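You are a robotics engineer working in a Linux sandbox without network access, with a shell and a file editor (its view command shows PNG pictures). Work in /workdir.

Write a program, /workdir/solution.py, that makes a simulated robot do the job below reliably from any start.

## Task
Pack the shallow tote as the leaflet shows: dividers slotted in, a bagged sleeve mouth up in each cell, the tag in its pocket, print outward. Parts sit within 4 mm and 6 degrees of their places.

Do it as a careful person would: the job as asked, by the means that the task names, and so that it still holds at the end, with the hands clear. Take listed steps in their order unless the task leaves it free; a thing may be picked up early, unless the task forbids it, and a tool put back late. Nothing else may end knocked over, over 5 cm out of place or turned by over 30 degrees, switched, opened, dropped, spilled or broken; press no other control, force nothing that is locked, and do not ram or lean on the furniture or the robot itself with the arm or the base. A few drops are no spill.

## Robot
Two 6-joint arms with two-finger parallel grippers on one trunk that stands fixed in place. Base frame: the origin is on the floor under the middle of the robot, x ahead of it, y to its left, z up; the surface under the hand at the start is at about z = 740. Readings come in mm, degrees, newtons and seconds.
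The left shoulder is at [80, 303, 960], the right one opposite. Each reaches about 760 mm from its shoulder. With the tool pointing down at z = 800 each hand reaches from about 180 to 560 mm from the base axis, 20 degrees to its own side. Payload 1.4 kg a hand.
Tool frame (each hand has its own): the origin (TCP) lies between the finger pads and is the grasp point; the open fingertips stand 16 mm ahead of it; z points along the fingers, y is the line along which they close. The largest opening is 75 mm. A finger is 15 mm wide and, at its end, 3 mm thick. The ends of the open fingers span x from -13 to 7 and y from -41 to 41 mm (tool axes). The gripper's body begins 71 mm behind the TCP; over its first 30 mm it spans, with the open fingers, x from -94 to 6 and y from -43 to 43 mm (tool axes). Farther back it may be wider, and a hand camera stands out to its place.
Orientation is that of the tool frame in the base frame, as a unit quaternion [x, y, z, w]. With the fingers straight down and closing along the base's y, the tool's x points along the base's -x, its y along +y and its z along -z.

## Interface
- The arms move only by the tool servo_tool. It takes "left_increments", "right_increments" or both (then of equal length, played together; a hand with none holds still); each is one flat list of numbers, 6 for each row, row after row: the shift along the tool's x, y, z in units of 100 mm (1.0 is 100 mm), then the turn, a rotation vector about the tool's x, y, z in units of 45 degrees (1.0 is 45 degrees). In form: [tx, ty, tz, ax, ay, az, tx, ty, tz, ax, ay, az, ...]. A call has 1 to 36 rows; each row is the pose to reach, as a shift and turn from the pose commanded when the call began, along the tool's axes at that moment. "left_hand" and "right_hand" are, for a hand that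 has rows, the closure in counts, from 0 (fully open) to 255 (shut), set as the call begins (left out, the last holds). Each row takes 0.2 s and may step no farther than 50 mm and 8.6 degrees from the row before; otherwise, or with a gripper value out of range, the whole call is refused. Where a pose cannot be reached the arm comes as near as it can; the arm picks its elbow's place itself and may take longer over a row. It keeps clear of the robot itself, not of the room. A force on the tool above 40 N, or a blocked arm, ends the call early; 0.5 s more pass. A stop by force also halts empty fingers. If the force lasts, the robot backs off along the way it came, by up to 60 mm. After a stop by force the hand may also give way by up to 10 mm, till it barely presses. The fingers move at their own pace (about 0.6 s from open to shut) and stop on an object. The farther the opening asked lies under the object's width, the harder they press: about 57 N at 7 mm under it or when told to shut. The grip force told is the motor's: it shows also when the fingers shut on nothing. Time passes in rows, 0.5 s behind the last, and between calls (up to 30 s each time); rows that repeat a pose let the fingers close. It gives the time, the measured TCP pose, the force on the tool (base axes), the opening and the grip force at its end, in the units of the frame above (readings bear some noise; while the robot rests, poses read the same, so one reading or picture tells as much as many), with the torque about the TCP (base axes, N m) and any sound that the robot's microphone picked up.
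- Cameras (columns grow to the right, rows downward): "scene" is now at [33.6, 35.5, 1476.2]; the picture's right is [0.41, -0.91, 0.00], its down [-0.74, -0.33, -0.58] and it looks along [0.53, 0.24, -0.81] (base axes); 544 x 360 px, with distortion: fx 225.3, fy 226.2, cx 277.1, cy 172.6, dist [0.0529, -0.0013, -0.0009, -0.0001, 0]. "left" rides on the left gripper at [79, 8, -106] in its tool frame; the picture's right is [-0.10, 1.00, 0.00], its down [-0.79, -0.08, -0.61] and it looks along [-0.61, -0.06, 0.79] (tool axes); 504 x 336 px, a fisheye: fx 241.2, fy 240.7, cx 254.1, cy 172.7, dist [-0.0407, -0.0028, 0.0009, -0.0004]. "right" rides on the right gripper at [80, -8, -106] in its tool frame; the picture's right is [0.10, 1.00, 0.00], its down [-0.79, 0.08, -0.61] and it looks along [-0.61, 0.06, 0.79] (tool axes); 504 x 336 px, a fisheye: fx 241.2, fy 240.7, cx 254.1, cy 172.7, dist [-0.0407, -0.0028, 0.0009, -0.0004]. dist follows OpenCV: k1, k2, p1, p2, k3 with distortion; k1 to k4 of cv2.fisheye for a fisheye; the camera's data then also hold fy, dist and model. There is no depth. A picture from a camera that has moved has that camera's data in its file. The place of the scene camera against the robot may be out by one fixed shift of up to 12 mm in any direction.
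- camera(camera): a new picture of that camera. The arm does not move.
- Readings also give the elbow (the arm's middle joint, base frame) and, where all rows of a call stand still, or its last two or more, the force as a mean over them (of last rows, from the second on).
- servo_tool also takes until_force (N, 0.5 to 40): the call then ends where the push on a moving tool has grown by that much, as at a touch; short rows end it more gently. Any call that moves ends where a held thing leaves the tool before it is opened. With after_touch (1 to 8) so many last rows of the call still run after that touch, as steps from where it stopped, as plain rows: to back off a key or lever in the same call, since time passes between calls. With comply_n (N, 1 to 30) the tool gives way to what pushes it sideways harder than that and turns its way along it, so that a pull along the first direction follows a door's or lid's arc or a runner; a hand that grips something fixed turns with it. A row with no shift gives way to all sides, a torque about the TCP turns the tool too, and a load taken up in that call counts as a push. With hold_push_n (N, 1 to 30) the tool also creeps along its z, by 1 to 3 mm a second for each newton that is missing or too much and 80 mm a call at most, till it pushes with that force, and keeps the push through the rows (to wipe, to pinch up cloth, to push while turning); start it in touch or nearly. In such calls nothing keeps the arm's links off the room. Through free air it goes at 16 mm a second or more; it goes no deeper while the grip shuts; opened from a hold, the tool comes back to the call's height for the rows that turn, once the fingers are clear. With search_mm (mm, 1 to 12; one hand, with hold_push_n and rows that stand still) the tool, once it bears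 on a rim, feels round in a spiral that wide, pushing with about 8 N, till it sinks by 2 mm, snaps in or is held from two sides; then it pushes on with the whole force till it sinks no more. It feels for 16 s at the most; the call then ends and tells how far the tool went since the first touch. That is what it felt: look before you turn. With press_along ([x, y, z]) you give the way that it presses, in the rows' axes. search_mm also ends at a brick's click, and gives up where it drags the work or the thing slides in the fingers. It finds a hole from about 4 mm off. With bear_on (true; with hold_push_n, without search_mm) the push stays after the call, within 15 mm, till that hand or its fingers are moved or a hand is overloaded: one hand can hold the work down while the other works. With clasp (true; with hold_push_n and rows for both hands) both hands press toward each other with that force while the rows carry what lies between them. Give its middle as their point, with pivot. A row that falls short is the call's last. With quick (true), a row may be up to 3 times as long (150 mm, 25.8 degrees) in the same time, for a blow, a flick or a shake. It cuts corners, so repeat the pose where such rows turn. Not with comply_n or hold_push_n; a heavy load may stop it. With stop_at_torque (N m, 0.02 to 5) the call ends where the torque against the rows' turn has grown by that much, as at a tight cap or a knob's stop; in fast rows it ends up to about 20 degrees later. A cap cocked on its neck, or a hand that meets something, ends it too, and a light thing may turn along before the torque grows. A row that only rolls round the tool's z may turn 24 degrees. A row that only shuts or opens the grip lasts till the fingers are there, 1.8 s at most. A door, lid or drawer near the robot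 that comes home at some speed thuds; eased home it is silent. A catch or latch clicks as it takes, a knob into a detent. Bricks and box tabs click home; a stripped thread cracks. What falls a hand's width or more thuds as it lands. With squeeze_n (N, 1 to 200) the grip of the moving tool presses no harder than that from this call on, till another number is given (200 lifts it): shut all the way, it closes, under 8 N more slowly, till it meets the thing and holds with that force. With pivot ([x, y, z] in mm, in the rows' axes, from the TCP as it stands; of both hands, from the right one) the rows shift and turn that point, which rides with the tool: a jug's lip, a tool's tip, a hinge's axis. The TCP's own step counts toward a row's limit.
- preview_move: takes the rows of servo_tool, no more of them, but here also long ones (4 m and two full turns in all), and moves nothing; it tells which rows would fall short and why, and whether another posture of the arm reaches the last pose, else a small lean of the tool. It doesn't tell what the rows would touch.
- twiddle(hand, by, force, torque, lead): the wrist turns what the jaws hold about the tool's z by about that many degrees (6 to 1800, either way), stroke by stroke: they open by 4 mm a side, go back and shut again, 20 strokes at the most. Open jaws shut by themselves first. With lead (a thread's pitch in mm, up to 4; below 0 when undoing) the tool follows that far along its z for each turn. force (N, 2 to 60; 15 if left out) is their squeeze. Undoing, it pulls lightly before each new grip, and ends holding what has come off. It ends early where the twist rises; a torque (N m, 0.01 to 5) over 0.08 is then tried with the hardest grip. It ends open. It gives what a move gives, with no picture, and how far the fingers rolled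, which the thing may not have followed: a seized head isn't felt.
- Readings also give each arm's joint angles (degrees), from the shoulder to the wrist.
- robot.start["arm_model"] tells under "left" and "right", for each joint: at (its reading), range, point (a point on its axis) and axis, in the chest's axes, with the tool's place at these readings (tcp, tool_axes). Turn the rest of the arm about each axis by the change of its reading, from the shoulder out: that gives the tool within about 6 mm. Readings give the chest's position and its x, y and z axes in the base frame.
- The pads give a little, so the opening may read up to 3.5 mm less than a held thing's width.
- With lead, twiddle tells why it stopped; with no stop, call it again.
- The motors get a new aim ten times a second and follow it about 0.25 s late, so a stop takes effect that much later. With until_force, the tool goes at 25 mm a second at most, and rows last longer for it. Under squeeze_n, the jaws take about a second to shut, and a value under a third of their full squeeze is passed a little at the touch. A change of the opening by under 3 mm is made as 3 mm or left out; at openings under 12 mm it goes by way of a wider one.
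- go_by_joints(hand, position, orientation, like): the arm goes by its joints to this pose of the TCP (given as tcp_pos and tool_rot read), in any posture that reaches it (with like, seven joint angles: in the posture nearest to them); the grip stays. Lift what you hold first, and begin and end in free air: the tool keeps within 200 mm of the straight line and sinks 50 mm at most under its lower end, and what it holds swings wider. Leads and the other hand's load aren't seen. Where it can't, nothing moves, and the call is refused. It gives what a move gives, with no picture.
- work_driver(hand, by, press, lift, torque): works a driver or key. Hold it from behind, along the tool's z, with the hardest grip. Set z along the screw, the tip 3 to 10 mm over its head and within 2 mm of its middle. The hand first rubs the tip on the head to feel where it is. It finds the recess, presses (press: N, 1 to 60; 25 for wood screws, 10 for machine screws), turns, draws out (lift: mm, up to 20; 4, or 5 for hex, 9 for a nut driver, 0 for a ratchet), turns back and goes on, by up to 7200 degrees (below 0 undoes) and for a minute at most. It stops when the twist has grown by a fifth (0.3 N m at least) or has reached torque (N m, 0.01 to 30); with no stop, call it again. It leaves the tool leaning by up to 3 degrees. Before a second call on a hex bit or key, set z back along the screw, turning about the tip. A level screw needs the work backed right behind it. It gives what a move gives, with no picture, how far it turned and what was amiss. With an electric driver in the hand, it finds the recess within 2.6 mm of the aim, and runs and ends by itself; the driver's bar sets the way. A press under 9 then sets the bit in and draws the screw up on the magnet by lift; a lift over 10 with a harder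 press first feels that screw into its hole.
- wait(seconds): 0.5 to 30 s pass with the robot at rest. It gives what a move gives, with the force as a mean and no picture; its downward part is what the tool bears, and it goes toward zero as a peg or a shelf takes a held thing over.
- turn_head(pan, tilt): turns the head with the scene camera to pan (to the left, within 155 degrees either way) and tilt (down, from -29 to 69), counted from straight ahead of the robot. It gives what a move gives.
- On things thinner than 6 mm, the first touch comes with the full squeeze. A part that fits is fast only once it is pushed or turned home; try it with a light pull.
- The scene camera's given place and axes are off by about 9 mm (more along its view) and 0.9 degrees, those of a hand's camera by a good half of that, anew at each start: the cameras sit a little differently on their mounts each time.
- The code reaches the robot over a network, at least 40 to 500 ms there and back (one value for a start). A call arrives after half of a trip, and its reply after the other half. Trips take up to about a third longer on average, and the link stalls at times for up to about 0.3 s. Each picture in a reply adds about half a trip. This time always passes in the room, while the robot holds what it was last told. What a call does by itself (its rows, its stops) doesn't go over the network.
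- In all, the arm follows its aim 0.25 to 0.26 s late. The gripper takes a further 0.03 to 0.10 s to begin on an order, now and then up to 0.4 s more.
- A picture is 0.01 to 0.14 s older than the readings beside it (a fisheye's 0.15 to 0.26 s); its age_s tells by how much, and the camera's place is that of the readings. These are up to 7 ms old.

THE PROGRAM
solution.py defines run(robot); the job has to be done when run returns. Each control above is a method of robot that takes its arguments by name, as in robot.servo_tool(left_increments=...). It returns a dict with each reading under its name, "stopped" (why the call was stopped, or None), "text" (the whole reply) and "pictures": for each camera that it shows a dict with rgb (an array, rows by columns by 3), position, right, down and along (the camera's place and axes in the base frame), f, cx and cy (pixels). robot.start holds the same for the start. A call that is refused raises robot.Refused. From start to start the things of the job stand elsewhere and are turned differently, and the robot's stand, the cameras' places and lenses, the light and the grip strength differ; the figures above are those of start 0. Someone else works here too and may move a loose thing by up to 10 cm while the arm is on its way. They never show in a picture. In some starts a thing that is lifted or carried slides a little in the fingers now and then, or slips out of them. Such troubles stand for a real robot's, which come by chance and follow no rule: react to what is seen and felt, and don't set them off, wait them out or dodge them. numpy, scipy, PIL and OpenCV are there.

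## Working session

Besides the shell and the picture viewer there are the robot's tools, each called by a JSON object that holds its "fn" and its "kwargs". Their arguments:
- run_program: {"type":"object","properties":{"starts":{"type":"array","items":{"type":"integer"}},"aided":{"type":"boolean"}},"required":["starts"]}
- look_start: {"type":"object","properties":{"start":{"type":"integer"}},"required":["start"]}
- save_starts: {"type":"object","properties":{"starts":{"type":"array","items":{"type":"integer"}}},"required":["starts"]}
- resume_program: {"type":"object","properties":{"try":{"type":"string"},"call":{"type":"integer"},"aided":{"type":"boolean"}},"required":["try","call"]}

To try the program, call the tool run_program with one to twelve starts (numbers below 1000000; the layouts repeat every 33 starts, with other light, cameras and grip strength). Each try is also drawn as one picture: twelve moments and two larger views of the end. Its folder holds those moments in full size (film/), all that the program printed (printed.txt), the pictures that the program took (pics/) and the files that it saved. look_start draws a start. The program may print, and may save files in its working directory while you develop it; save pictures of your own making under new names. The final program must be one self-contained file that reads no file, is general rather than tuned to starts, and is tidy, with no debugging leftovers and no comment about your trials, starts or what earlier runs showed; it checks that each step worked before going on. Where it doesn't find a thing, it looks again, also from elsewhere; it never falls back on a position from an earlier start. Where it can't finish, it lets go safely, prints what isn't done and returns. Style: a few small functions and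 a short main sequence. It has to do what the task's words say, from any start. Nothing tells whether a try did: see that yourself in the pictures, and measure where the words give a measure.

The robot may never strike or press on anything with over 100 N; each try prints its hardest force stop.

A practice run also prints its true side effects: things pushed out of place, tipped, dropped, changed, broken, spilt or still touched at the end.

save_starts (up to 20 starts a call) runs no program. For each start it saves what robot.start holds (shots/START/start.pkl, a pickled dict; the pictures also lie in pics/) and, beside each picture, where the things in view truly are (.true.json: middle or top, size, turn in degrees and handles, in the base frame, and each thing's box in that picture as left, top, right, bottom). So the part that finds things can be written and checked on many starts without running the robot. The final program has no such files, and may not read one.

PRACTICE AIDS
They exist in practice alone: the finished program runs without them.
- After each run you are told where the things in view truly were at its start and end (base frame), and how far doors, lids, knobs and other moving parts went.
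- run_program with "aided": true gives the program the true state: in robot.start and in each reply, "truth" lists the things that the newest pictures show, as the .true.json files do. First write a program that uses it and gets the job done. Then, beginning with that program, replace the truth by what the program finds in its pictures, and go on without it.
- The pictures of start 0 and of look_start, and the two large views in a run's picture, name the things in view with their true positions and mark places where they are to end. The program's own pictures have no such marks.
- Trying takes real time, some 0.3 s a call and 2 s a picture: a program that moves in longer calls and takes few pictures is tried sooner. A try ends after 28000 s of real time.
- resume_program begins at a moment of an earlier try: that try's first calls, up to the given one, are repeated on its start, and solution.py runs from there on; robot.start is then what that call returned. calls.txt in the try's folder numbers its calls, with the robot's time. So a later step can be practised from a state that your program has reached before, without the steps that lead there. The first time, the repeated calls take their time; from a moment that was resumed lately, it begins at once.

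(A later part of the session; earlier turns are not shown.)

```bash
cd /workdir; wc -l src/*.py; cat src/a_geo.py src/b_models.py
```

```text
  151 src/a_geo.py
  179 src/b_models.py
  236 src/c_vision.py
  140 src/d_arm.py
  100 src/e_find.py
  188 src/f_bench.py
  148 src/g_survey.py
  183 src/h_plan.py
  243 src/i_job.py
 1568 total
import copy
from collections import namedtuple
from functools import partial

import cv2
import numpy as np
from scipy.sparse import coo_matrix
from scipy.sparse.csgraph import dijkstra
from scipy.spatial import cKDTree
from scipy.spatial.transform import Rotation

# Lengths are in mm and angles in degrees. Poses are 4 x 4 matrices, or arrays of them.
TABLE = 740.
HANDS = ('right', 'left')
OTHER = {'right': 'left', 'left': 'right'}
SIDE = {'right': -1., 'left': 1.}
X, Y, Z = 0, 1, 2


# ---------------------------------------------------------------- geometry

def shift(x=0., y=0., z=0.):
    offset = np.stack(np.broadcast_arrays(x, y, z), -1)
    pose = np.tile(np.eye(4), offset.shape[:-1] + (1, 1))
    pose[..., :3, 3] = offset
    return pose


def turn(axis, angle):
    angle = np.radians(angle)
    i, j = (axis + 1) % 3, (axis + 2) % 3
    pose = np.tile(np.eye(4), np.shape(angle) + (1, 1))
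    pose[..., i, i] = pose[..., j, j] = np.cos(angle)
    pose[..., j, i], pose[..., i, j] = np.sin(angle), -np.sin(angle)
    return pose


def on_table(place):
    """Pose of a thing that stands at (x, y, yaw)."""
    place = np.asarray(place, float)
    return shift(place[..., 0], place[..., 1], TABLE) @ turn(Z, place[..., 2])


def downward(yaw=0., lean=0.):
    """A tool that points down and leans toward the heading yaw, its camera trailing."""
    return turn(Z, yaw) @ turn(Y, 180. - np.asarray(lean, float))


def twist(vector):
    """Pose from a shift and a rotation vector."""
    vector = np.asarray(vector, float)
    pose = shift(vector[..., X], vector[..., Y], vector[..., Z])
    pose[..., :3, :3] = Rotation.from_rotvec(np.radians(vector[..., 3:])).as_matrix()
    return pose


def untwist(pose):
    rotation = Rotation.from_matrix(pose[..., :3, :3]).as_rotvec(degrees=True)
    return np.concatenate([pose[..., :3, 3], rotation], -1)


def apply(pose, points):
    return np.asarray(points, float) @ np.swapaxes(pose[..., :3, :3], -1, -2) + (
        pose[..., None, :3, 3] if pose.ndim > 2 else pose[:3, 3])


def angle_of(x, y):
    return np.degrees(np.arctan2(y, x))


def wrap(angle):
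    return (angle + 180.) % 360. - 180.


def grid(*axes):
    return np.stack(np.meshgrid(*axes, indexing='ij'), -1).reshape(-1, len(axes)).astype(float)


def slope(function, at, step=.01):
    """Value and Jacobian of a function that maps rows to rows."""
    values = function(at + step * np.eye(len(at) + 1, len(at), -1))
    return values[0], (values[1:] - values[0]).T / step


def unit(vectors):
    return vectors / (norm(vectors, axis=-1, keepdims=True) + 1e-9)


inv, norm = np.linalg.inv, np.linalg.norm


# ---------------------------------------------------------------- arm kinematics

UPPER_ARM, FOREARM, FOREARM_BEND, WRIST = 264., 252.2, 13.76, 74.
WRIST_TO_TCP = np.array([44., 0., 166.3])
JOINT_LOW = np.array([-110., -88., 2., -88., -88., -118.])
JOINT_HIGH = np.array([110., 118., 175., 88., 88., 118.])
DECK_LOW, DECK_HIGH = np.array([-90., -440., 800.]), np.array([160., 440., 870.])
GRIPPER_CORNERS = np.array([[-94., 69., -63.], [-94., -69., -63.], [7., 64., -60.], [7., -64., -60.], [86., 0., -116.]])
CORNER_RADII = np.array([0., 0., 0., 0., 20.])


def arm_base(hand):
    return np.array([60., 300. * SIDE[hand], 960.])


def arm_frames(hand, joints):
    """Poses of the shoulder, the elbow, the two wrist joints and the tool."""
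    swing, raised, bent, pitch, side, roll = np.moveaxis(joints, -1, 0)
    shoulder = shift(*arm_base(hand)) @ turn(Z, swing) @ shift(20.) @ turn(Y, raised)
    elbow = shoulder @ shift(z=UPPER_ARM) @ turn(Y, bent - FOREARM_BEND)
    wrist = elbow @ shift(z=FOREARM) @ turn(Y, pitch + FOREARM_BEND)
    flange = wrist @ shift(z=WRIST) @ turn(X, -side) @ turn(Z, -roll)
    return shoulder, elbow, wrist, flange, flange @ shift(*WRIST_TO_TCP)


def forward(hand, joints):
    return arm_frames(hand, joints)[-1]


def inverse(hand, tool):
    """Joint angles for a tool pose, and the room left to the nearest limit (in about mm)."""
    flange = tool[..., :3, 3] - tool[..., :3, :3] @ WRIST_TO_TCP - arm_base(hand)
    swing = angle_of(flange[..., X], flange[..., Y])
    axes = turn(Z, -swing) @ tool
    pitch = angle_of(-axes[..., Z, Z], -axes[..., X, Z])
    side = np.degrees(np.arcsin(np.clip(axes[..., Y, Z], -1, 1)))
    roll = angle_of(axes[..., Y, Y], -axes[..., Y, X])
    out = norm(flange[..., :2], axis=-1) - 20. + WRIST * np.sin(np.radians(pitch))
    up = flange[..., Z] + WRIST * np.cos(np.radians(pitch))
    span = np.hypot(out, up)
    bend = np.arccos(np.clip((span ** 2 - UPPER_ARM ** 2 - FOREARM ** 2) / (2 * UPPER_ARM * FOREARM), -1, 1))
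    raised = angle_of(up, out) - angle_of(UPPER_ARM + FOREARM * np.cos(bend), FOREARM * np.sin(bend))
    bent = np.degrees(bend) + FOREARM_BEND
    joints = np.stack([swing, raised, bent, 180. + pitch - raised - bent, side, roll], -1)
    limits = 2.5 * np.minimum(joints - JOINT_LOW, JOINT_HIGH - joints).min(-1)
    return joints, np.minimum(np.minimum(UPPER_ARM + FOREARM - span, out - 150.), limits)


def room(hand, tool):
    """The room to the arm's limits, and between its gripper and the deck that the arms stand on."""
    deck = (abs(apply(tool, GRIPPER_CORNERS)) - DECK_HIGH).max(-1) - CORNER_RADII
    return np.minimum(inverse(hand, tool)[1], deck.min(-1))


def gravity_torques(hand, joints):
    """Relative load of the arm's weight on each joint."""
    def height(angles):
        _, elbow, wrist, _, tool = arm_frames(hand, angles)
        return 1.5 * elbow[..., Z, 3] + 1.2 * wrist[..., Z, 3] + (tool @ shift(-44., 0., -110.))[..., Z, 3]
    return -slope(height, joints)[1] * np.degrees(.001)


# ---------------------------------------------------------------- the things of the job
# The tote's frame is on the table under its middle, with the pocket toward -y.
# A flat part's frame is in the middle of its top edge, x along it, and a tag's print faces -y.
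# A sleeve's frame is in the middle of its mouth.

TOTE_HALF, TOTE_INSIDE, TOTE_FOOT = np.array([150., 100.]), np.array([138., 88.]), np.array([147.5, 97.])
RIM, FLOOR = 60., 4.
STAND_HALF, STAND_TOP = np.array([152.5, 95.]), 8.
SLEEVE_RADIUS, SLEEVE_HEIGHT = 24., 30.


def blueness(rgb):
    return rgb[..., 2] - rgb[..., 0]


def is_blue(rgb):
    return 100. * (blueness(rgb) > .5 * (rgb[..., 2] + 10.))


def solid_blue(rgb):
    """The blue parts of a picture, with the lettering on them filled in."""
    return cv2.morphologyEx(is_blue(rgb), cv2.MORPH_CLOSE, np.ones((11, 11), np.uint8))


def yellowness(rgb):
    return np.minimum(rgb[..., 0], rgb[..., 1]) - rgb[..., 2]


def greenness(rgb):
    return 2. * (rgb[..., 1] - np.maximum(rgb[..., 0], rgb[..., 2]))


def whiteness(rgb):
    return rgb[..., 0] - .4 * rgb[..., 2]


def brightness(rgb):
    return (rgb[..., 0] + rgb[..., 1]) / 2.


def sheen(rgb):
    return 2.2 * brightness(rgb)


def not_black(rgb):
    return np.minimum(rgb.max(-1), 130.)


# edges(eye) gives rows of point, direction, and the side on which the feature is higher.
Model = namedtuple('Model', 'edges feature rough_feature least_share', defaults=[.5])


def segment(start, end, high_side, spacing=5.):
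    start, end = np.array(start, float), np.array(end, float)
    count = max(5, int(norm(end - start) / spacing))
    points = start + (end - start) * (np.arange(count)[:, None] + .5) / count
    return np.hstack([points, np.tile(np.r_[unit(end - start), high_side], (count, 1))])


def rectangle(half, z, spacing=5.):
    """The four sides of a level rectangle, in the order +x, -x, +y, -y."""
    x, y = half
    return ([segment([s * x, -y, z], [s * x, y, z], [-s, 0, 0], spacing) for s in (1, -1)]
            + [segment([-x, s * y, z], [x, s * y, z], [0, -s, 0], spacing) for s in (1, -1)])


def placed(pose, edges):
    return np.hstack([apply(pose, edges[:, :3]), edges[:, 3:6] @ pose[:3, :3].T, edges[:, 6:] @ pose[:3, :3].T])


def inverted(edges):
    return edges * np.repeat([1., 1., -1.], 3)


def box_outline(eye, middle, half, spacing=3.):
    edges = []
    for along in (X, Y, Z):
        i, j = (along + 1) % 3, (along + 2) % 3
        for si, sj in grid((-1, 1), (-1, 1)):
            if (si * (eye[i] - middle[i]) > half[i]) != (sj * (eye[j] - middle[j]) > half[j]):
                corner = np.zeros(3)
                corner[[i, j]] = si * half[i], sj * half[j]
                reach = np.eye(3)[along] * half[along]
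                edges.append(segment(middle + corner - reach, middle + corner + reach, -unit(corner), spacing))
    return np.vstack(edges)


def tote_edges(eye):
    """The inner edge of the tote's rim, and its outline: the rim of the far walls and the foot of the near ones."""
    edges = [np.zeros((0, 9))]
    for rim, foot in zip(rectangle(TOTE_HALF, RIM), rectangle(TOTE_FOOT, 0.)):
        outside = (rim[0, :3] - eye) @ rim[0, 6:]
        if not 0. <= outside <= 25.:
            edges.append(foot if outside > 0. else rim)
    edges = np.vstack(edges)
    at_pocket = (abs(edges[:, X]) < 52.) & (abs(edges[:, Y]) > 95.) & (edges[:, Y] * eye[Y] > -4000.)
    return np.vstack([edges[~at_pocket], inverted(np.vstack(rectangle(TOTE_INSIDE, RIM, 7.)))])


TOTE_MODEL = Model(tote_edges, blueness, solid_blue)


def stand_model(flats):
    """The dark plate, and the bright top edges of the flat parts in it."""
    def edges(eye):
        plate = box_outline(eye, np.array([0., 0., STAND_TOP / 2]), np.r_[STAND_HALF, STAND_TOP / 2], 5.)
        tops = [placed(flat.clip, np.vstack(rectangle(flat.size[:2] / 2, 0.)[2:])) for flat in flats]
        return np.vstack([inverted(plate)] + tops)
    return Model(edges, brightness, brightness)


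def flat_model(size, feature):
    half = np.array(size) / 2
    return Model(lambda eye: box_outline(eye, half * [0, 0, -1], half), feature, feature)


def sleeve_edges(eye):
    """Both edges of the bright ring at a sleeve's mouth, and the near half of its foot."""
    out, along = np.moveaxis(turn(Z, np.arange(0., 360., 5.))[:, :3, :2], -1, 0)
    mouth = np.hstack([out * (SLEEVE_RADIUS - .3), along, -out])
    bore = np.hstack([out * (SLEEVE_RADIUS - 2.3), along, out])
    foot = placed(shift(z=-SLEEVE_HEIGHT), mouth)
    return np.vstack([mouth, bore, foot[out @ eye > SLEEVE_RADIUS + 10.]])


SLEEVE_MODEL = Model(sleeve_edges, sheen, sheen, .33)


def finger_model(opening):
    front = np.array([[6.9, 2.43, 14.], [6.9, 5.3, -2.], [6.9, 7.49, -14.], [6.9, 14.18, -30.], [6.9, 24.54, -55.]])
    back = np.array([[-4.73, 0., 13.], [-12.22, 0., 5.], [-19.92, 0., -5.], [-29.33, 0., -20.], [-42.48, 0., -40.]])
    one = np.vstack([segment(line[i], line[i + 1], [0, side, 0]) for line, side in ((front, 1), (back, -1)) for i in range(4)]
                    + [segment([5.15, .9, 16.], [5.15, 2.1, 16.], [0, 0, 1])])
    one[:, Y] += opening / 2
    return Model(lambda eye: np.vstack([one, one * np.tile([1, -1, 1], 3)]), not_black, not_black, .3)


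def box_points(low, high):
    return grid(*np.linspace(low, high, 5).T)


def gripper_hulls(opening):
    """Point sets in the tool's frame whose hulls cover the gripper in a picture."""
    tip = np.array([[7, 0, 16], [7, 3, 16], [-5, 3, 14], [-5, 0, 14], [7, 0, -14], [7, 8, -14], [-26, 0, -14], [-26, 8, -14]])
    root = np.vstack([tip[4:], [[7, 0, -70], [7, 30, -60], [-65, 0, -70], [-65, 30, -70]]])
    fingers = [(part + [0, opening / 2, 0]) * [1, s, 1] for part in (tip, root) for s in (1, -1)]
    return fingers + [box_points([-94, -45, -110], [7, 45, -70])]


def grasps(offsets, height, leans, flips=(0., 180.)):
    """Tool poses in a part's frame."""
    flip, offset, lean = grid(flips, offsets, leans).T
    return turn(Z, flip) @ shift(-offset, 0., height) @ downward(0., lean)


# turns: how a part may be turned in its seat; clip: where it stands in the stand.
Part = namedtuple('Part', 'name size model grasps turns clip')
LEANS = (0., 9., 17., 25.)
LONG = Part('long divider', np.array([274., 4., 40.]), flat_model([274., 4., 40.], yellowness),
            grasps([35.], -4., LEANS), (0., 180.), shift(2.5, 72., 48.))
CROSSES = [Part('cross divider', np.array([174., 4., 40.]), flat_model([174., 4., 40.], whiteness),
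                grasps([32., 50.], -4., LEANS), (0., 180.), shift(52.5, y, 48.)) for y in (24., -24., -72.)]
TAG = Part('tag', np.array([74., 3., 70.]), flat_model([74., 3., 15.], greenness),
           grasps([0.], 1., LEANS), (0.,), shift(-112.5, -35., 78.) @ turn(Z, -90.))
SLEEVE = Part('sleeve', np.array([2 * SLEEVE_RADIUS, 2 * SLEEVE_RADIUS, SLEEVE_HEIGHT]), SLEEVE_MODEL,
              grasps([0.], 2., (-17., *LEANS), [0.]), grid([0., 180.], [-30., -15., 0., 15., 30.]).sum(1), None)
TABLE_GRASPS = np.vstack([SLEEVE.grasps, grasps([6.], 2., (35., 44., 51.), [0.])])

Step = namedtuple('Step', 'part seat')
STEPS = ([Step(LONG, shift(z=FLOOR + 40.))]
         + [Step(cross, shift(x, 0., FLOOR + 40.) @ turn(Z, 90.)) for cross, x in zip(CROSSES, (0., -69., 69.))]
         + [Step(SLEEVE, shift(x, y, FLOOR + SLEEVE_HEIGHT)) for y in (44.5, -44.5) for x in (-104., -34.5, 34.5, 104.)]
         + [Step(TAG, shift(0., -102.2, 80.))])


def upright_sleeve(spot):
    return shift(*spot[:2], TABLE + SLEEVE_HEIGHT)
```

```bash
cd /workdir; cat src/c_vision.py src/d_arm.py
```

```text
# ---------------------------------------------------------------- pictures

def sample(image, pixels):
    flat = np.asarray(pixels, np.float32).reshape(len(pixels), -1, 2)
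    values = cv2.remap(image, flat[..., 0], flat[..., 1], cv2.INTER_LINEAR)
    return values.reshape(pixels.shape[:-1] + image.shape[2:])


def blur(image, sigma):
    return cv2.GaussianBlur(np.asarray(image, np.float32), (0, 0), sigma)


class Shot:
    """A picture, with the camera's pose as the robot reads it."""

    def __init__(self, camera, picture):
        self.camera, self.picture = camera, picture
        self.rgb = picture['rgb'].astype(np.float32)
        self.told = shift(*picture['position'])
        self.told[:3, :3] = Rotation.from_matrix(np.array([picture[k] for k in ('right', 'down', 'along')]).T).as_matrix()
        rows, columns = np.indices(self.rgb.shape[:2])
        self.clear = np.zeros(rows.shape, np.float32)
        self.clear[2:-2, 2:-2] = 1.
        if picture['model'] == 'fisheye':
            self.clear *= np.hypot(columns - picture['cx'], rows - picture['cy']) < columns.max() / 2 - 5

    def project(self, points):
        """Pixels of points in the camera's frame."""
        lens, k = self.picture, self.picture['dist']
        radius = np.maximum(norm(points[..., :2], axis=-1), 1e-9)
        if lens['model'] == 'fisheye':
            angle = np.arctan2(radius, points[..., Z])
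            scale = angle * np.polyval([k[3], k[2], k[1], k[0], 1.], np.minimum(angle, 1.3) ** 2) / radius
            x, y = points[..., X] * scale, points[..., Y] * scale
        else:
            depth = np.maximum(points[..., Z], radius / 3)
            a, b = points[..., X] / depth, points[..., Y] / depth
            square = a * a + b * b
            scale = np.polyval([k[4], k[1], k[0], 1.], square)
            x = a * scale + 2 * k[2] * a * b + k[3] * (square + 2 * a * a)
            y = b * scale + 2 * k[3] * a * b + k[2] * (square + 2 * b * b)
        return np.stack([lens['cx'] + lens['f'] * x, lens['cy'] + lens['fy'] * y], -1)

    def without(self, hulls):
        """The clear part of the picture, less the hulls of point sets in the camera's frame."""
        covered = np.zeros(self.clear.shape, np.uint8)
        for points in hulls:
            points = points[points[:, Z] > 5.]
            if len(points) > 2:
                cv2.fillConvexPoly(covered, cv2.convexHull(self.project(points).round().astype(np.int32)), 1)
        return self.clear * (1 - cv2.dilate(covered, np.ones((5, 5), np.uint8)))


# ---------------------------------------------------------------- fitting a model's edges to a picture

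Fit = namedtuple('Fit', 'offset spread surprise found share even_share')
EDGE_CONTRAST = 7.


def edge_pixels(shot, pose, edges):
    """Pixels of edge points, and the normals there that point to the high side."""
    pixels, ahead, high = (shot.project(apply(pose, edges[:, :3] + step)) for step in (0., edges[:, 3:6], edges[:, 6:]))
    normals = unit(ahead - pixels)[:, ::-1] * [-1, 1]
    return pixels, normals * np.sign(((high - pixels) * normals).sum(1, keepdims=True))


def edge_peaks(image, clear, pixels, normals, reach):
    """Strength and exact place of the rising edges that cross each normal, in steps of half a pixel."""
    steps = np.arange(-2 * reach - 3, 2 * reach + 4) / 2
    places = pixels[:, None] + normals[:, None] * steps[:, None]
    along = normals[:, None, ::-1] * [-1, 1]
    before, middle, after = (sample(image, places + k * along) for k in (-1, 0, 1))
    level = (before + middle + after) / 3
    rise = level[:, 4:] - level[:, :-4]
    low, peak, high = rise[:, :-2], rise[:, 1:-1], rise[:, 2:]
    good = (peak >= low) & (peak > high) & (peak > 1.5 * abs(after - before)[:, 3:-3]) & (peak > EDGE_CONTRAST)
    good &= sample(clear, places)[:, 3:-3] > .99
    return peak * good, steps[3:-3] + .25 * (low - high) / np.minimum(low - 2 * peak + high, -1e-6)


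def best_trial(strength, jacobian, spread):
    """Breeds random offsets, and tells how far the one that lays the most model points on edges moves them."""
    count = strength.shape[1]
    hits = cv2.dilate(np.minimum(strength / (4 * EDGE_CONTRAST), 1.), np.ones((1, 1 + 2 * (count // 16)), np.uint8))
    random = np.random.default_rng(0)
    trials = random.normal(size=(1500, 6)) * np.linspace(0., 1.5, 1500)[:, None] @ np.linalg.cholesky(spread).T
    for _ in range(4):
        columns = np.clip(np.round(2 * trials @ jacobian.T).astype(int) + count // 2, 0, count - 1)
        merit = hits[np.arange(len(hits)), columns].sum(1) - .3 * (trials @ inv(spread) * trials).sum(1)
        best = trials[np.argsort(-merit)[:30]]
        steps = random.normal(size=(25, 30, 6)) * (random.random((25, 30, 6)) < .25) * np.sqrt(np.diag(spread))
        trials = np.vstack([best, *(best + steps)])
    return jacobian @ best[0]


def fit_edges(shot, model, pose, prior):
    """Refines a pose in the camera's frame, given the covariance of its error.

    The even share tells how much was found of the edges that run along the model's worst axis.
    """
    fine, rough = blur(model.feature(shot.rgb), .6), blur(model.rough_feature(shot.rgb), 1.)
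    offset, spread, widest, reach = np.zeros(6), prior, None, None
    for _ in range(10):
        edges = model.edges(inv(pose @ twist(offset))[:3, 3])
        pixels, normals = edge_pixels(shot, pose @ twist(offset), edges)
        seen = sample(shot.clear, pixels) > .99
        if seen.sum() < 10:
            return Fit(offset, prior, 0., 0, 0., 0.)
        points, pixels, normals = edges[seen, :3], pixels[seen], normals[seen]

        def across(offsets):
            return ((shot.project(apply(pose @ twist(offsets), points)) - pixels) * normals).sum(-1)

        jacobian = slope(across, offset)[1]
        if widest is None:
            reach = widest = int(np.clip(3 * np.sqrt(np.percentile((jacobian @ prior * jacobian).sum(1), 90)), 5, 48))
        strength, place = edge_peaks(rough if reach > 8 else fine, shot.clear, pixels, normals, reach)
        guess = best_trial(strength, jacobian, prior * (reach / widest) ** 2) if reach > 3 else np.zeros(len(points))
        gate = max(reach / 3, 1.5)
        merit = np.sqrt(strength) * np.maximum(1 - ((place - guess[:, None]) / gate) ** 2, 0.)
        found, target = merit.max(1) > 0, place[np.arange(len(points)), merit.argmax(1)]
        miss = guess - target
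        for _ in range(4):
            weight = found / (1 + (2 * miss / gate) ** 2) ** 2 / gate ** 2 * min(2., 200. / len(points))
            moved, jacobian = slope(across, offset)
            spread = inv(jacobian.T * weight @ jacobian + inv(prior))
            offset = offset - spread @ (jacobian.T * weight @ (moved - target) + inv(prior) @ offset)
            miss = across(offset) - target
        if reach == 2:
            break
        reach = max(2, int(reach * .6))
    found &= abs(miss) < .8
    runs = abs(edges[seen, 3:6]).argmax(1)
    shares = [found[runs == axis].mean() for axis in (X, Y, Z) if (runs == axis).sum() >= 15]
    return Fit(offset, spread, np.sqrt(offset @ inv(prior) @ offset), found.sum(), found.mean(), min(shares + [found.mean()]))


# ---------------------------------------------------------------- what is believed of the arms and the things

LEAST_DOUBT = np.diag(np.repeat([.1, .02], 3) ** 2)
ARM_ERRORS = dict(offset=[1., 1.5, 1.5, 2., 2., 2.], sag=[.01, 1.5, 2., 3., 3., .01],
                  play=[.15, .15, .15, .2, .2, .2], mount=[3.5, 3.5, 7.5, .35, .35, .35])


class Belief:
    """A Kalman filter over the errors of the arms and cameras and the places of the things."""

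    def __init__(self, start):
        sigmas = {(hand, error): sigma for hand in HANDS for error, sigma in ARM_ERRORS.items()}
        sigmas.update(scene=[6., 6., 9., .8, .8, .8], tote=[1.] * 3, stand=[1.] * 3, part=[1.] * 6)
        ends = np.cumsum([len(sigma) for sigma in sigmas.values()])
        self.index = {key: slice(end - len(sigma), end) for (key, sigma), end in zip(sigmas.items(), ends)}
        self.mean, self.cov = np.zeros(ends[-1]), np.diag(np.concatenate(list(sigmas.values())) ** 2)
        self.mount = {hand: inv(tool_reading(start, hand)) @ Shot(hand, start['pictures'][hand]).told for hand in HANDS}
        self.joints = {hand: inverse(hand, tool_reading(start, hand))[0] for hand in HANDS}
        self.anchor, self.part = None, np.eye(4)

    def __getitem__(self, key):
        return self.mean[self.index[key]].copy()

    def loosen(self, key, sigma, keep=1.):
        """Adds doubt to some values, and keeps only a share of what was known of them."""
        where = self.index[key]
        self.mean[where] *= keep
        self.cov[where] *= keep
        self.cov[:, where] *= keep
        self.cov[where, where] += np.diag(np.square(sigma))

    def reset(self, key, value, sigma):
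        self.loosen(key, sigma, keep=0.)
        self.mean[self.index[key]] = value

    def track(self, anchor, pose, sigma):
        """Follows the part that lies at this pose in the frame of a hand or a thing."""
        self.anchor, self.part = anchor, pose
        self.reset('part', 0., sigma)

    def moved(self, hand, reading):
        joints = inverse(hand, reading)[0]
        keep = np.exp(-np.sqrt(norm(joints - self.joints[hand]) / 15.))
        self.loosen((hand, 'play'), np.sqrt(1 - keep ** 2) * np.array(ARM_ERRORS['play']), keep)
        self.joints[hand] = joints

    def joint_errors(self, hand, joints, state):
        offset, sag, play = (state[..., self.index[hand, error]] for error in ('offset', 'sag', 'play'))
        return offset + play + sag * gravity_torques(hand, joints)

    def pose(self, name, state=None):
        state = self.mean if state is None else state
        if name in HANDS:
            return forward(name, self.joints[name] + self.joint_errors(name, self.joints[name], state))
        if name == 'part':
            anchor = self.pose(self.anchor, state) if self.anchor else np.eye(4)
            return anchor @ self.part @ twist(state[..., self.index[name]])
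        return on_table(state[..., self.index[name]])

    def camera(self, shot, state=None):
        state = self.mean if state is None else state
        if shot.camera not in HANDS:
            return shot.told @ twist(state[..., self.index['scene']])
        return self.pose(shot.camera, state) @ self.mount[shot.camera] @ twist(state[..., self.index[shot.camera, 'mount']])

    def relative(self, shot, name):
        """A thing's pose in the camera's frame, and how it depends on the state."""
        def seen(state):
            return inv(self.camera(shot, state)) @ self.pose(name, state)
        pose = seen(self.mean)
        return pose, slope(lambda states: untwist(inv(pose) @ seen(states)), self.mean)[1]

    def fit(self, shot, name, model):
        pose, jacobian = self.relative(shot, name)
        return fit_edges(shot, model, pose, jacobian @ self.cov @ jacobian.T + LEAST_DOUBT)

    def observe(self, shot, name, model, evenness=.6, doubts=()):
        """Fits a model to the picture, with these further doubts, and takes a sound result in. Tells if it did."""
        before = self.cov.copy()
        for key, sigma in doubts:
            self.loosen(key, sigma)
        fit = self.fit(shot, name, model)
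        if fit.found < 15 or fit.share < model.least_share or fit.even_share < evenness * model.least_share or fit.surprise > 3.8:
            self.cov = before
            return False
        jacobian = self.relative(shot, name)[1]
        prior = jacobian @ self.cov @ jacobian.T + LEAST_DOUBT
        gain = self.cov @ jacobian.T @ inv(prior)
        self.mean = self.mean + gain @ fit.offset
        self.cov = self.cov - gain @ (prior - fit.spread) @ gain.T
        return True


def tool_reading(reply, hand):
    pose = shift(*reply[hand + '_tcp_pos'])
    pose[:3, :3] = Rotation.from_quat(reply[hand + '_tool_rot']).as_matrix()
    return pose


# ---------------------------------------------------------------- moving an arm

FULL_OPENING = 75.
TRAVEL_HEIGHT = TABLE + 135.
FRICTION_LEAD = np.array([.2, .4, 0., 0., .25, .15])
FAST, SLOW = 35., 8.


def polar(hand, tool):
    """A tool pose as azimuth, radius, height, heading against the azimuth, bank and lean."""
    x, y, _ = tool[:3, 3] - arm_base(hand)
    heading, bank, pitch = Rotation.from_matrix((tool @ turn(Y, 180.))[:3, :3]).as_euler('ZXY', degrees=True)
    return np.array([angle_of(x, y), np.hypot(x, y), tool[Z, 3], wrap(heading - angle_of(x, y)), bank, -pitch])


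def from_polar(hand, values):
    azimuth, radius, height, heading, bank, lean = np.moveaxis(np.asarray(values, float), -1, 0)
    return (shift(*arm_base(hand)[:2]) @ turn(Z, azimuth) @ shift(radius, 0., height)
            @ turn(Z, heading) @ turn(X, bank) @ downward(0., lean))


def within_reach(hand, values):
    """The pose, drawn toward the shoulder as far as it takes to reach it."""
    poses = from_polar(hand, values - np.arange(0., 90., 2.)[:, None] * np.eye(6)[1])
    return poses[np.minimum(room(hand, poses), 5.).argmax()]


def row_count(change, step):
    return int(np.ceil(max(norm(change[:3]) / step, norm(change[3:]) / min(step / 3, 7.), .01)))


def straight(start, goal, step):
    change = untwist(inv(start) @ goal)
    return start @ twist(np.linspace(0., change, row_count(change, step) + 1)[1:])


def route(hand, start, goal, height=TRAVEL_HEIGHT):
    """Poses that lead up, round the shoulder at a safe height, and down to the goal."""
    ends = np.array([polar(hand, start), polar(hand, goal)])
    ends[:, 2] = np.maximum(ends[:, 2], height)
    change = ends[1] - ends[0]
    swing = abs(change[0]) * np.radians(ends[:, 1].max())
    count = row_count(np.r_[swing, change[1:3], change[0] + change[3], change[4:]], FAST)
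    poses = [start]
    for pose in [within_reach(hand, values) for values in np.linspace(*ends, count + 1)] + [goal]:
        poses.extend(straight(poses[-1], pose, 1.2 * FAST))
    return np.array(poses[1:])


def rest_pose(hand):
    return from_polar(hand, [75. * SIDE[hand], 290., TABLE + 250., 0., 0., 10.])


class Trouble(Exception):
    """A step did not go as it should."""


class Arm:
    """Moves one arm to true poses, allowing for what is known of its errors."""

    def __init__(self, robot, belief, hand):
        self.robot, self.belief, self.hand = robot, belief, hand
        self.aim, self.gripping = tool_reading(robot.start, hand), False
        self.read(robot.start)

    @property
    def tool(self):
        return self.belief.pose(self.hand)

    def read(self, reply):
        self.reading, self.opening = tool_reading(reply, self.hand), reply[self.hand + '_gripper_width']
        self.belief.moved(self.hand, self.reading)
        if self.gripping and self.opening < .7:
            self.gripping = False
            raise Trouble(f'what the {self.hand} hand held has slipped out')

    def as_read(self, pose):
        """The joint readings at which the tool truly has this pose."""
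        joints = inverse(self.hand, pose)[0]
        return joints - self.belief.joint_errors(self.hand, joints, self.belief.mean)

    def servo(self, aims, **options):
        rows = untwist(inv(self.aim) @ aims) / np.repeat([100., 45.], 3)
        reply = self.robot.servo_tool(**{self.hand + '_increments': rows.ravel().tolist()}, **options)
        self.aim = tool_reading(reply, self.hand) if reply['stopped'] else aims[-1]
        self.read(reply)
        if reply['stopped']:
            raise Trouble(f"the {self.hand} arm stopped: {reply['stopped']}")

    def follow(self, poses, free=True):
        """Goes through the poses. In free air, what the arm falls short is made up in the next move."""
        joints = np.array([self.belief.joints[self.hand]] + [self.as_read(pose) for pose in poses])
        leads = FRICTION_LEAD * np.clip(np.diff(joints, axis=0) / .15, -1., 1.)
        aims = [self.aim]
        for aim in forward(self.hand, joints[1:] + leads):
            aims.extend(straight(aims[-1], aim, 48.))
        aims = np.array(aims[1:] + 2 * aims[-1:])
        for first in range(0, len(aims), 36):
            self.servo(aims[first:first + 36])
        if free:
            short = untwist(inv(forward(self.hand, joints[-1])) @ self.reading)
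            self.aim = self.aim @ twist(short * min(.5, 4. / norm(short)))

    def move(self, goals, step=SLOW, free=True):
        """Goes in straight lines from goal to goal."""
        poses = [self.tool]
        for goal in goals:
            poses.extend(straight(poses[-1], goal, step))
        self.follow(poses[1:], free)

    def reach(self, goal, tolerance):
        """Goes straight to a pose in free air, and makes sure that it got there."""
        for _ in range(3):
            self.move([goal])
            miss = norm((self.tool - goal)[:3, 3])
            if miss < tolerance:
                return
        if miss > 2.5 * tolerance:
            raise Trouble(f'something is in the way of the {self.hand} hand')

    def rise(self, height):
        self.move([shift(z=height) @ self.tool], free=False)

    def rest(self):
        self.follow(route(self.hand, self.tool, rest_pose(self.hand)))

    def set_opening(self, opening):
        self.gripping = False
        self.servo(np.array([self.aim]), **{self.hand + '_hand': int(round(255 * (1 - opening / FULL_OPENING)))})

    def grip(self, name, width):
        """Shuts the fingers on something of this width, and opens them again if that is not what they meet."""
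        before = self.opening
        self.set_opening(0.)
        if not max(width - 4., .8) < self.opening < width + 3.:
            self.set_opening(before)
            raise Trouble(f'the {name} was not gripped')
        self.gripping = True
```

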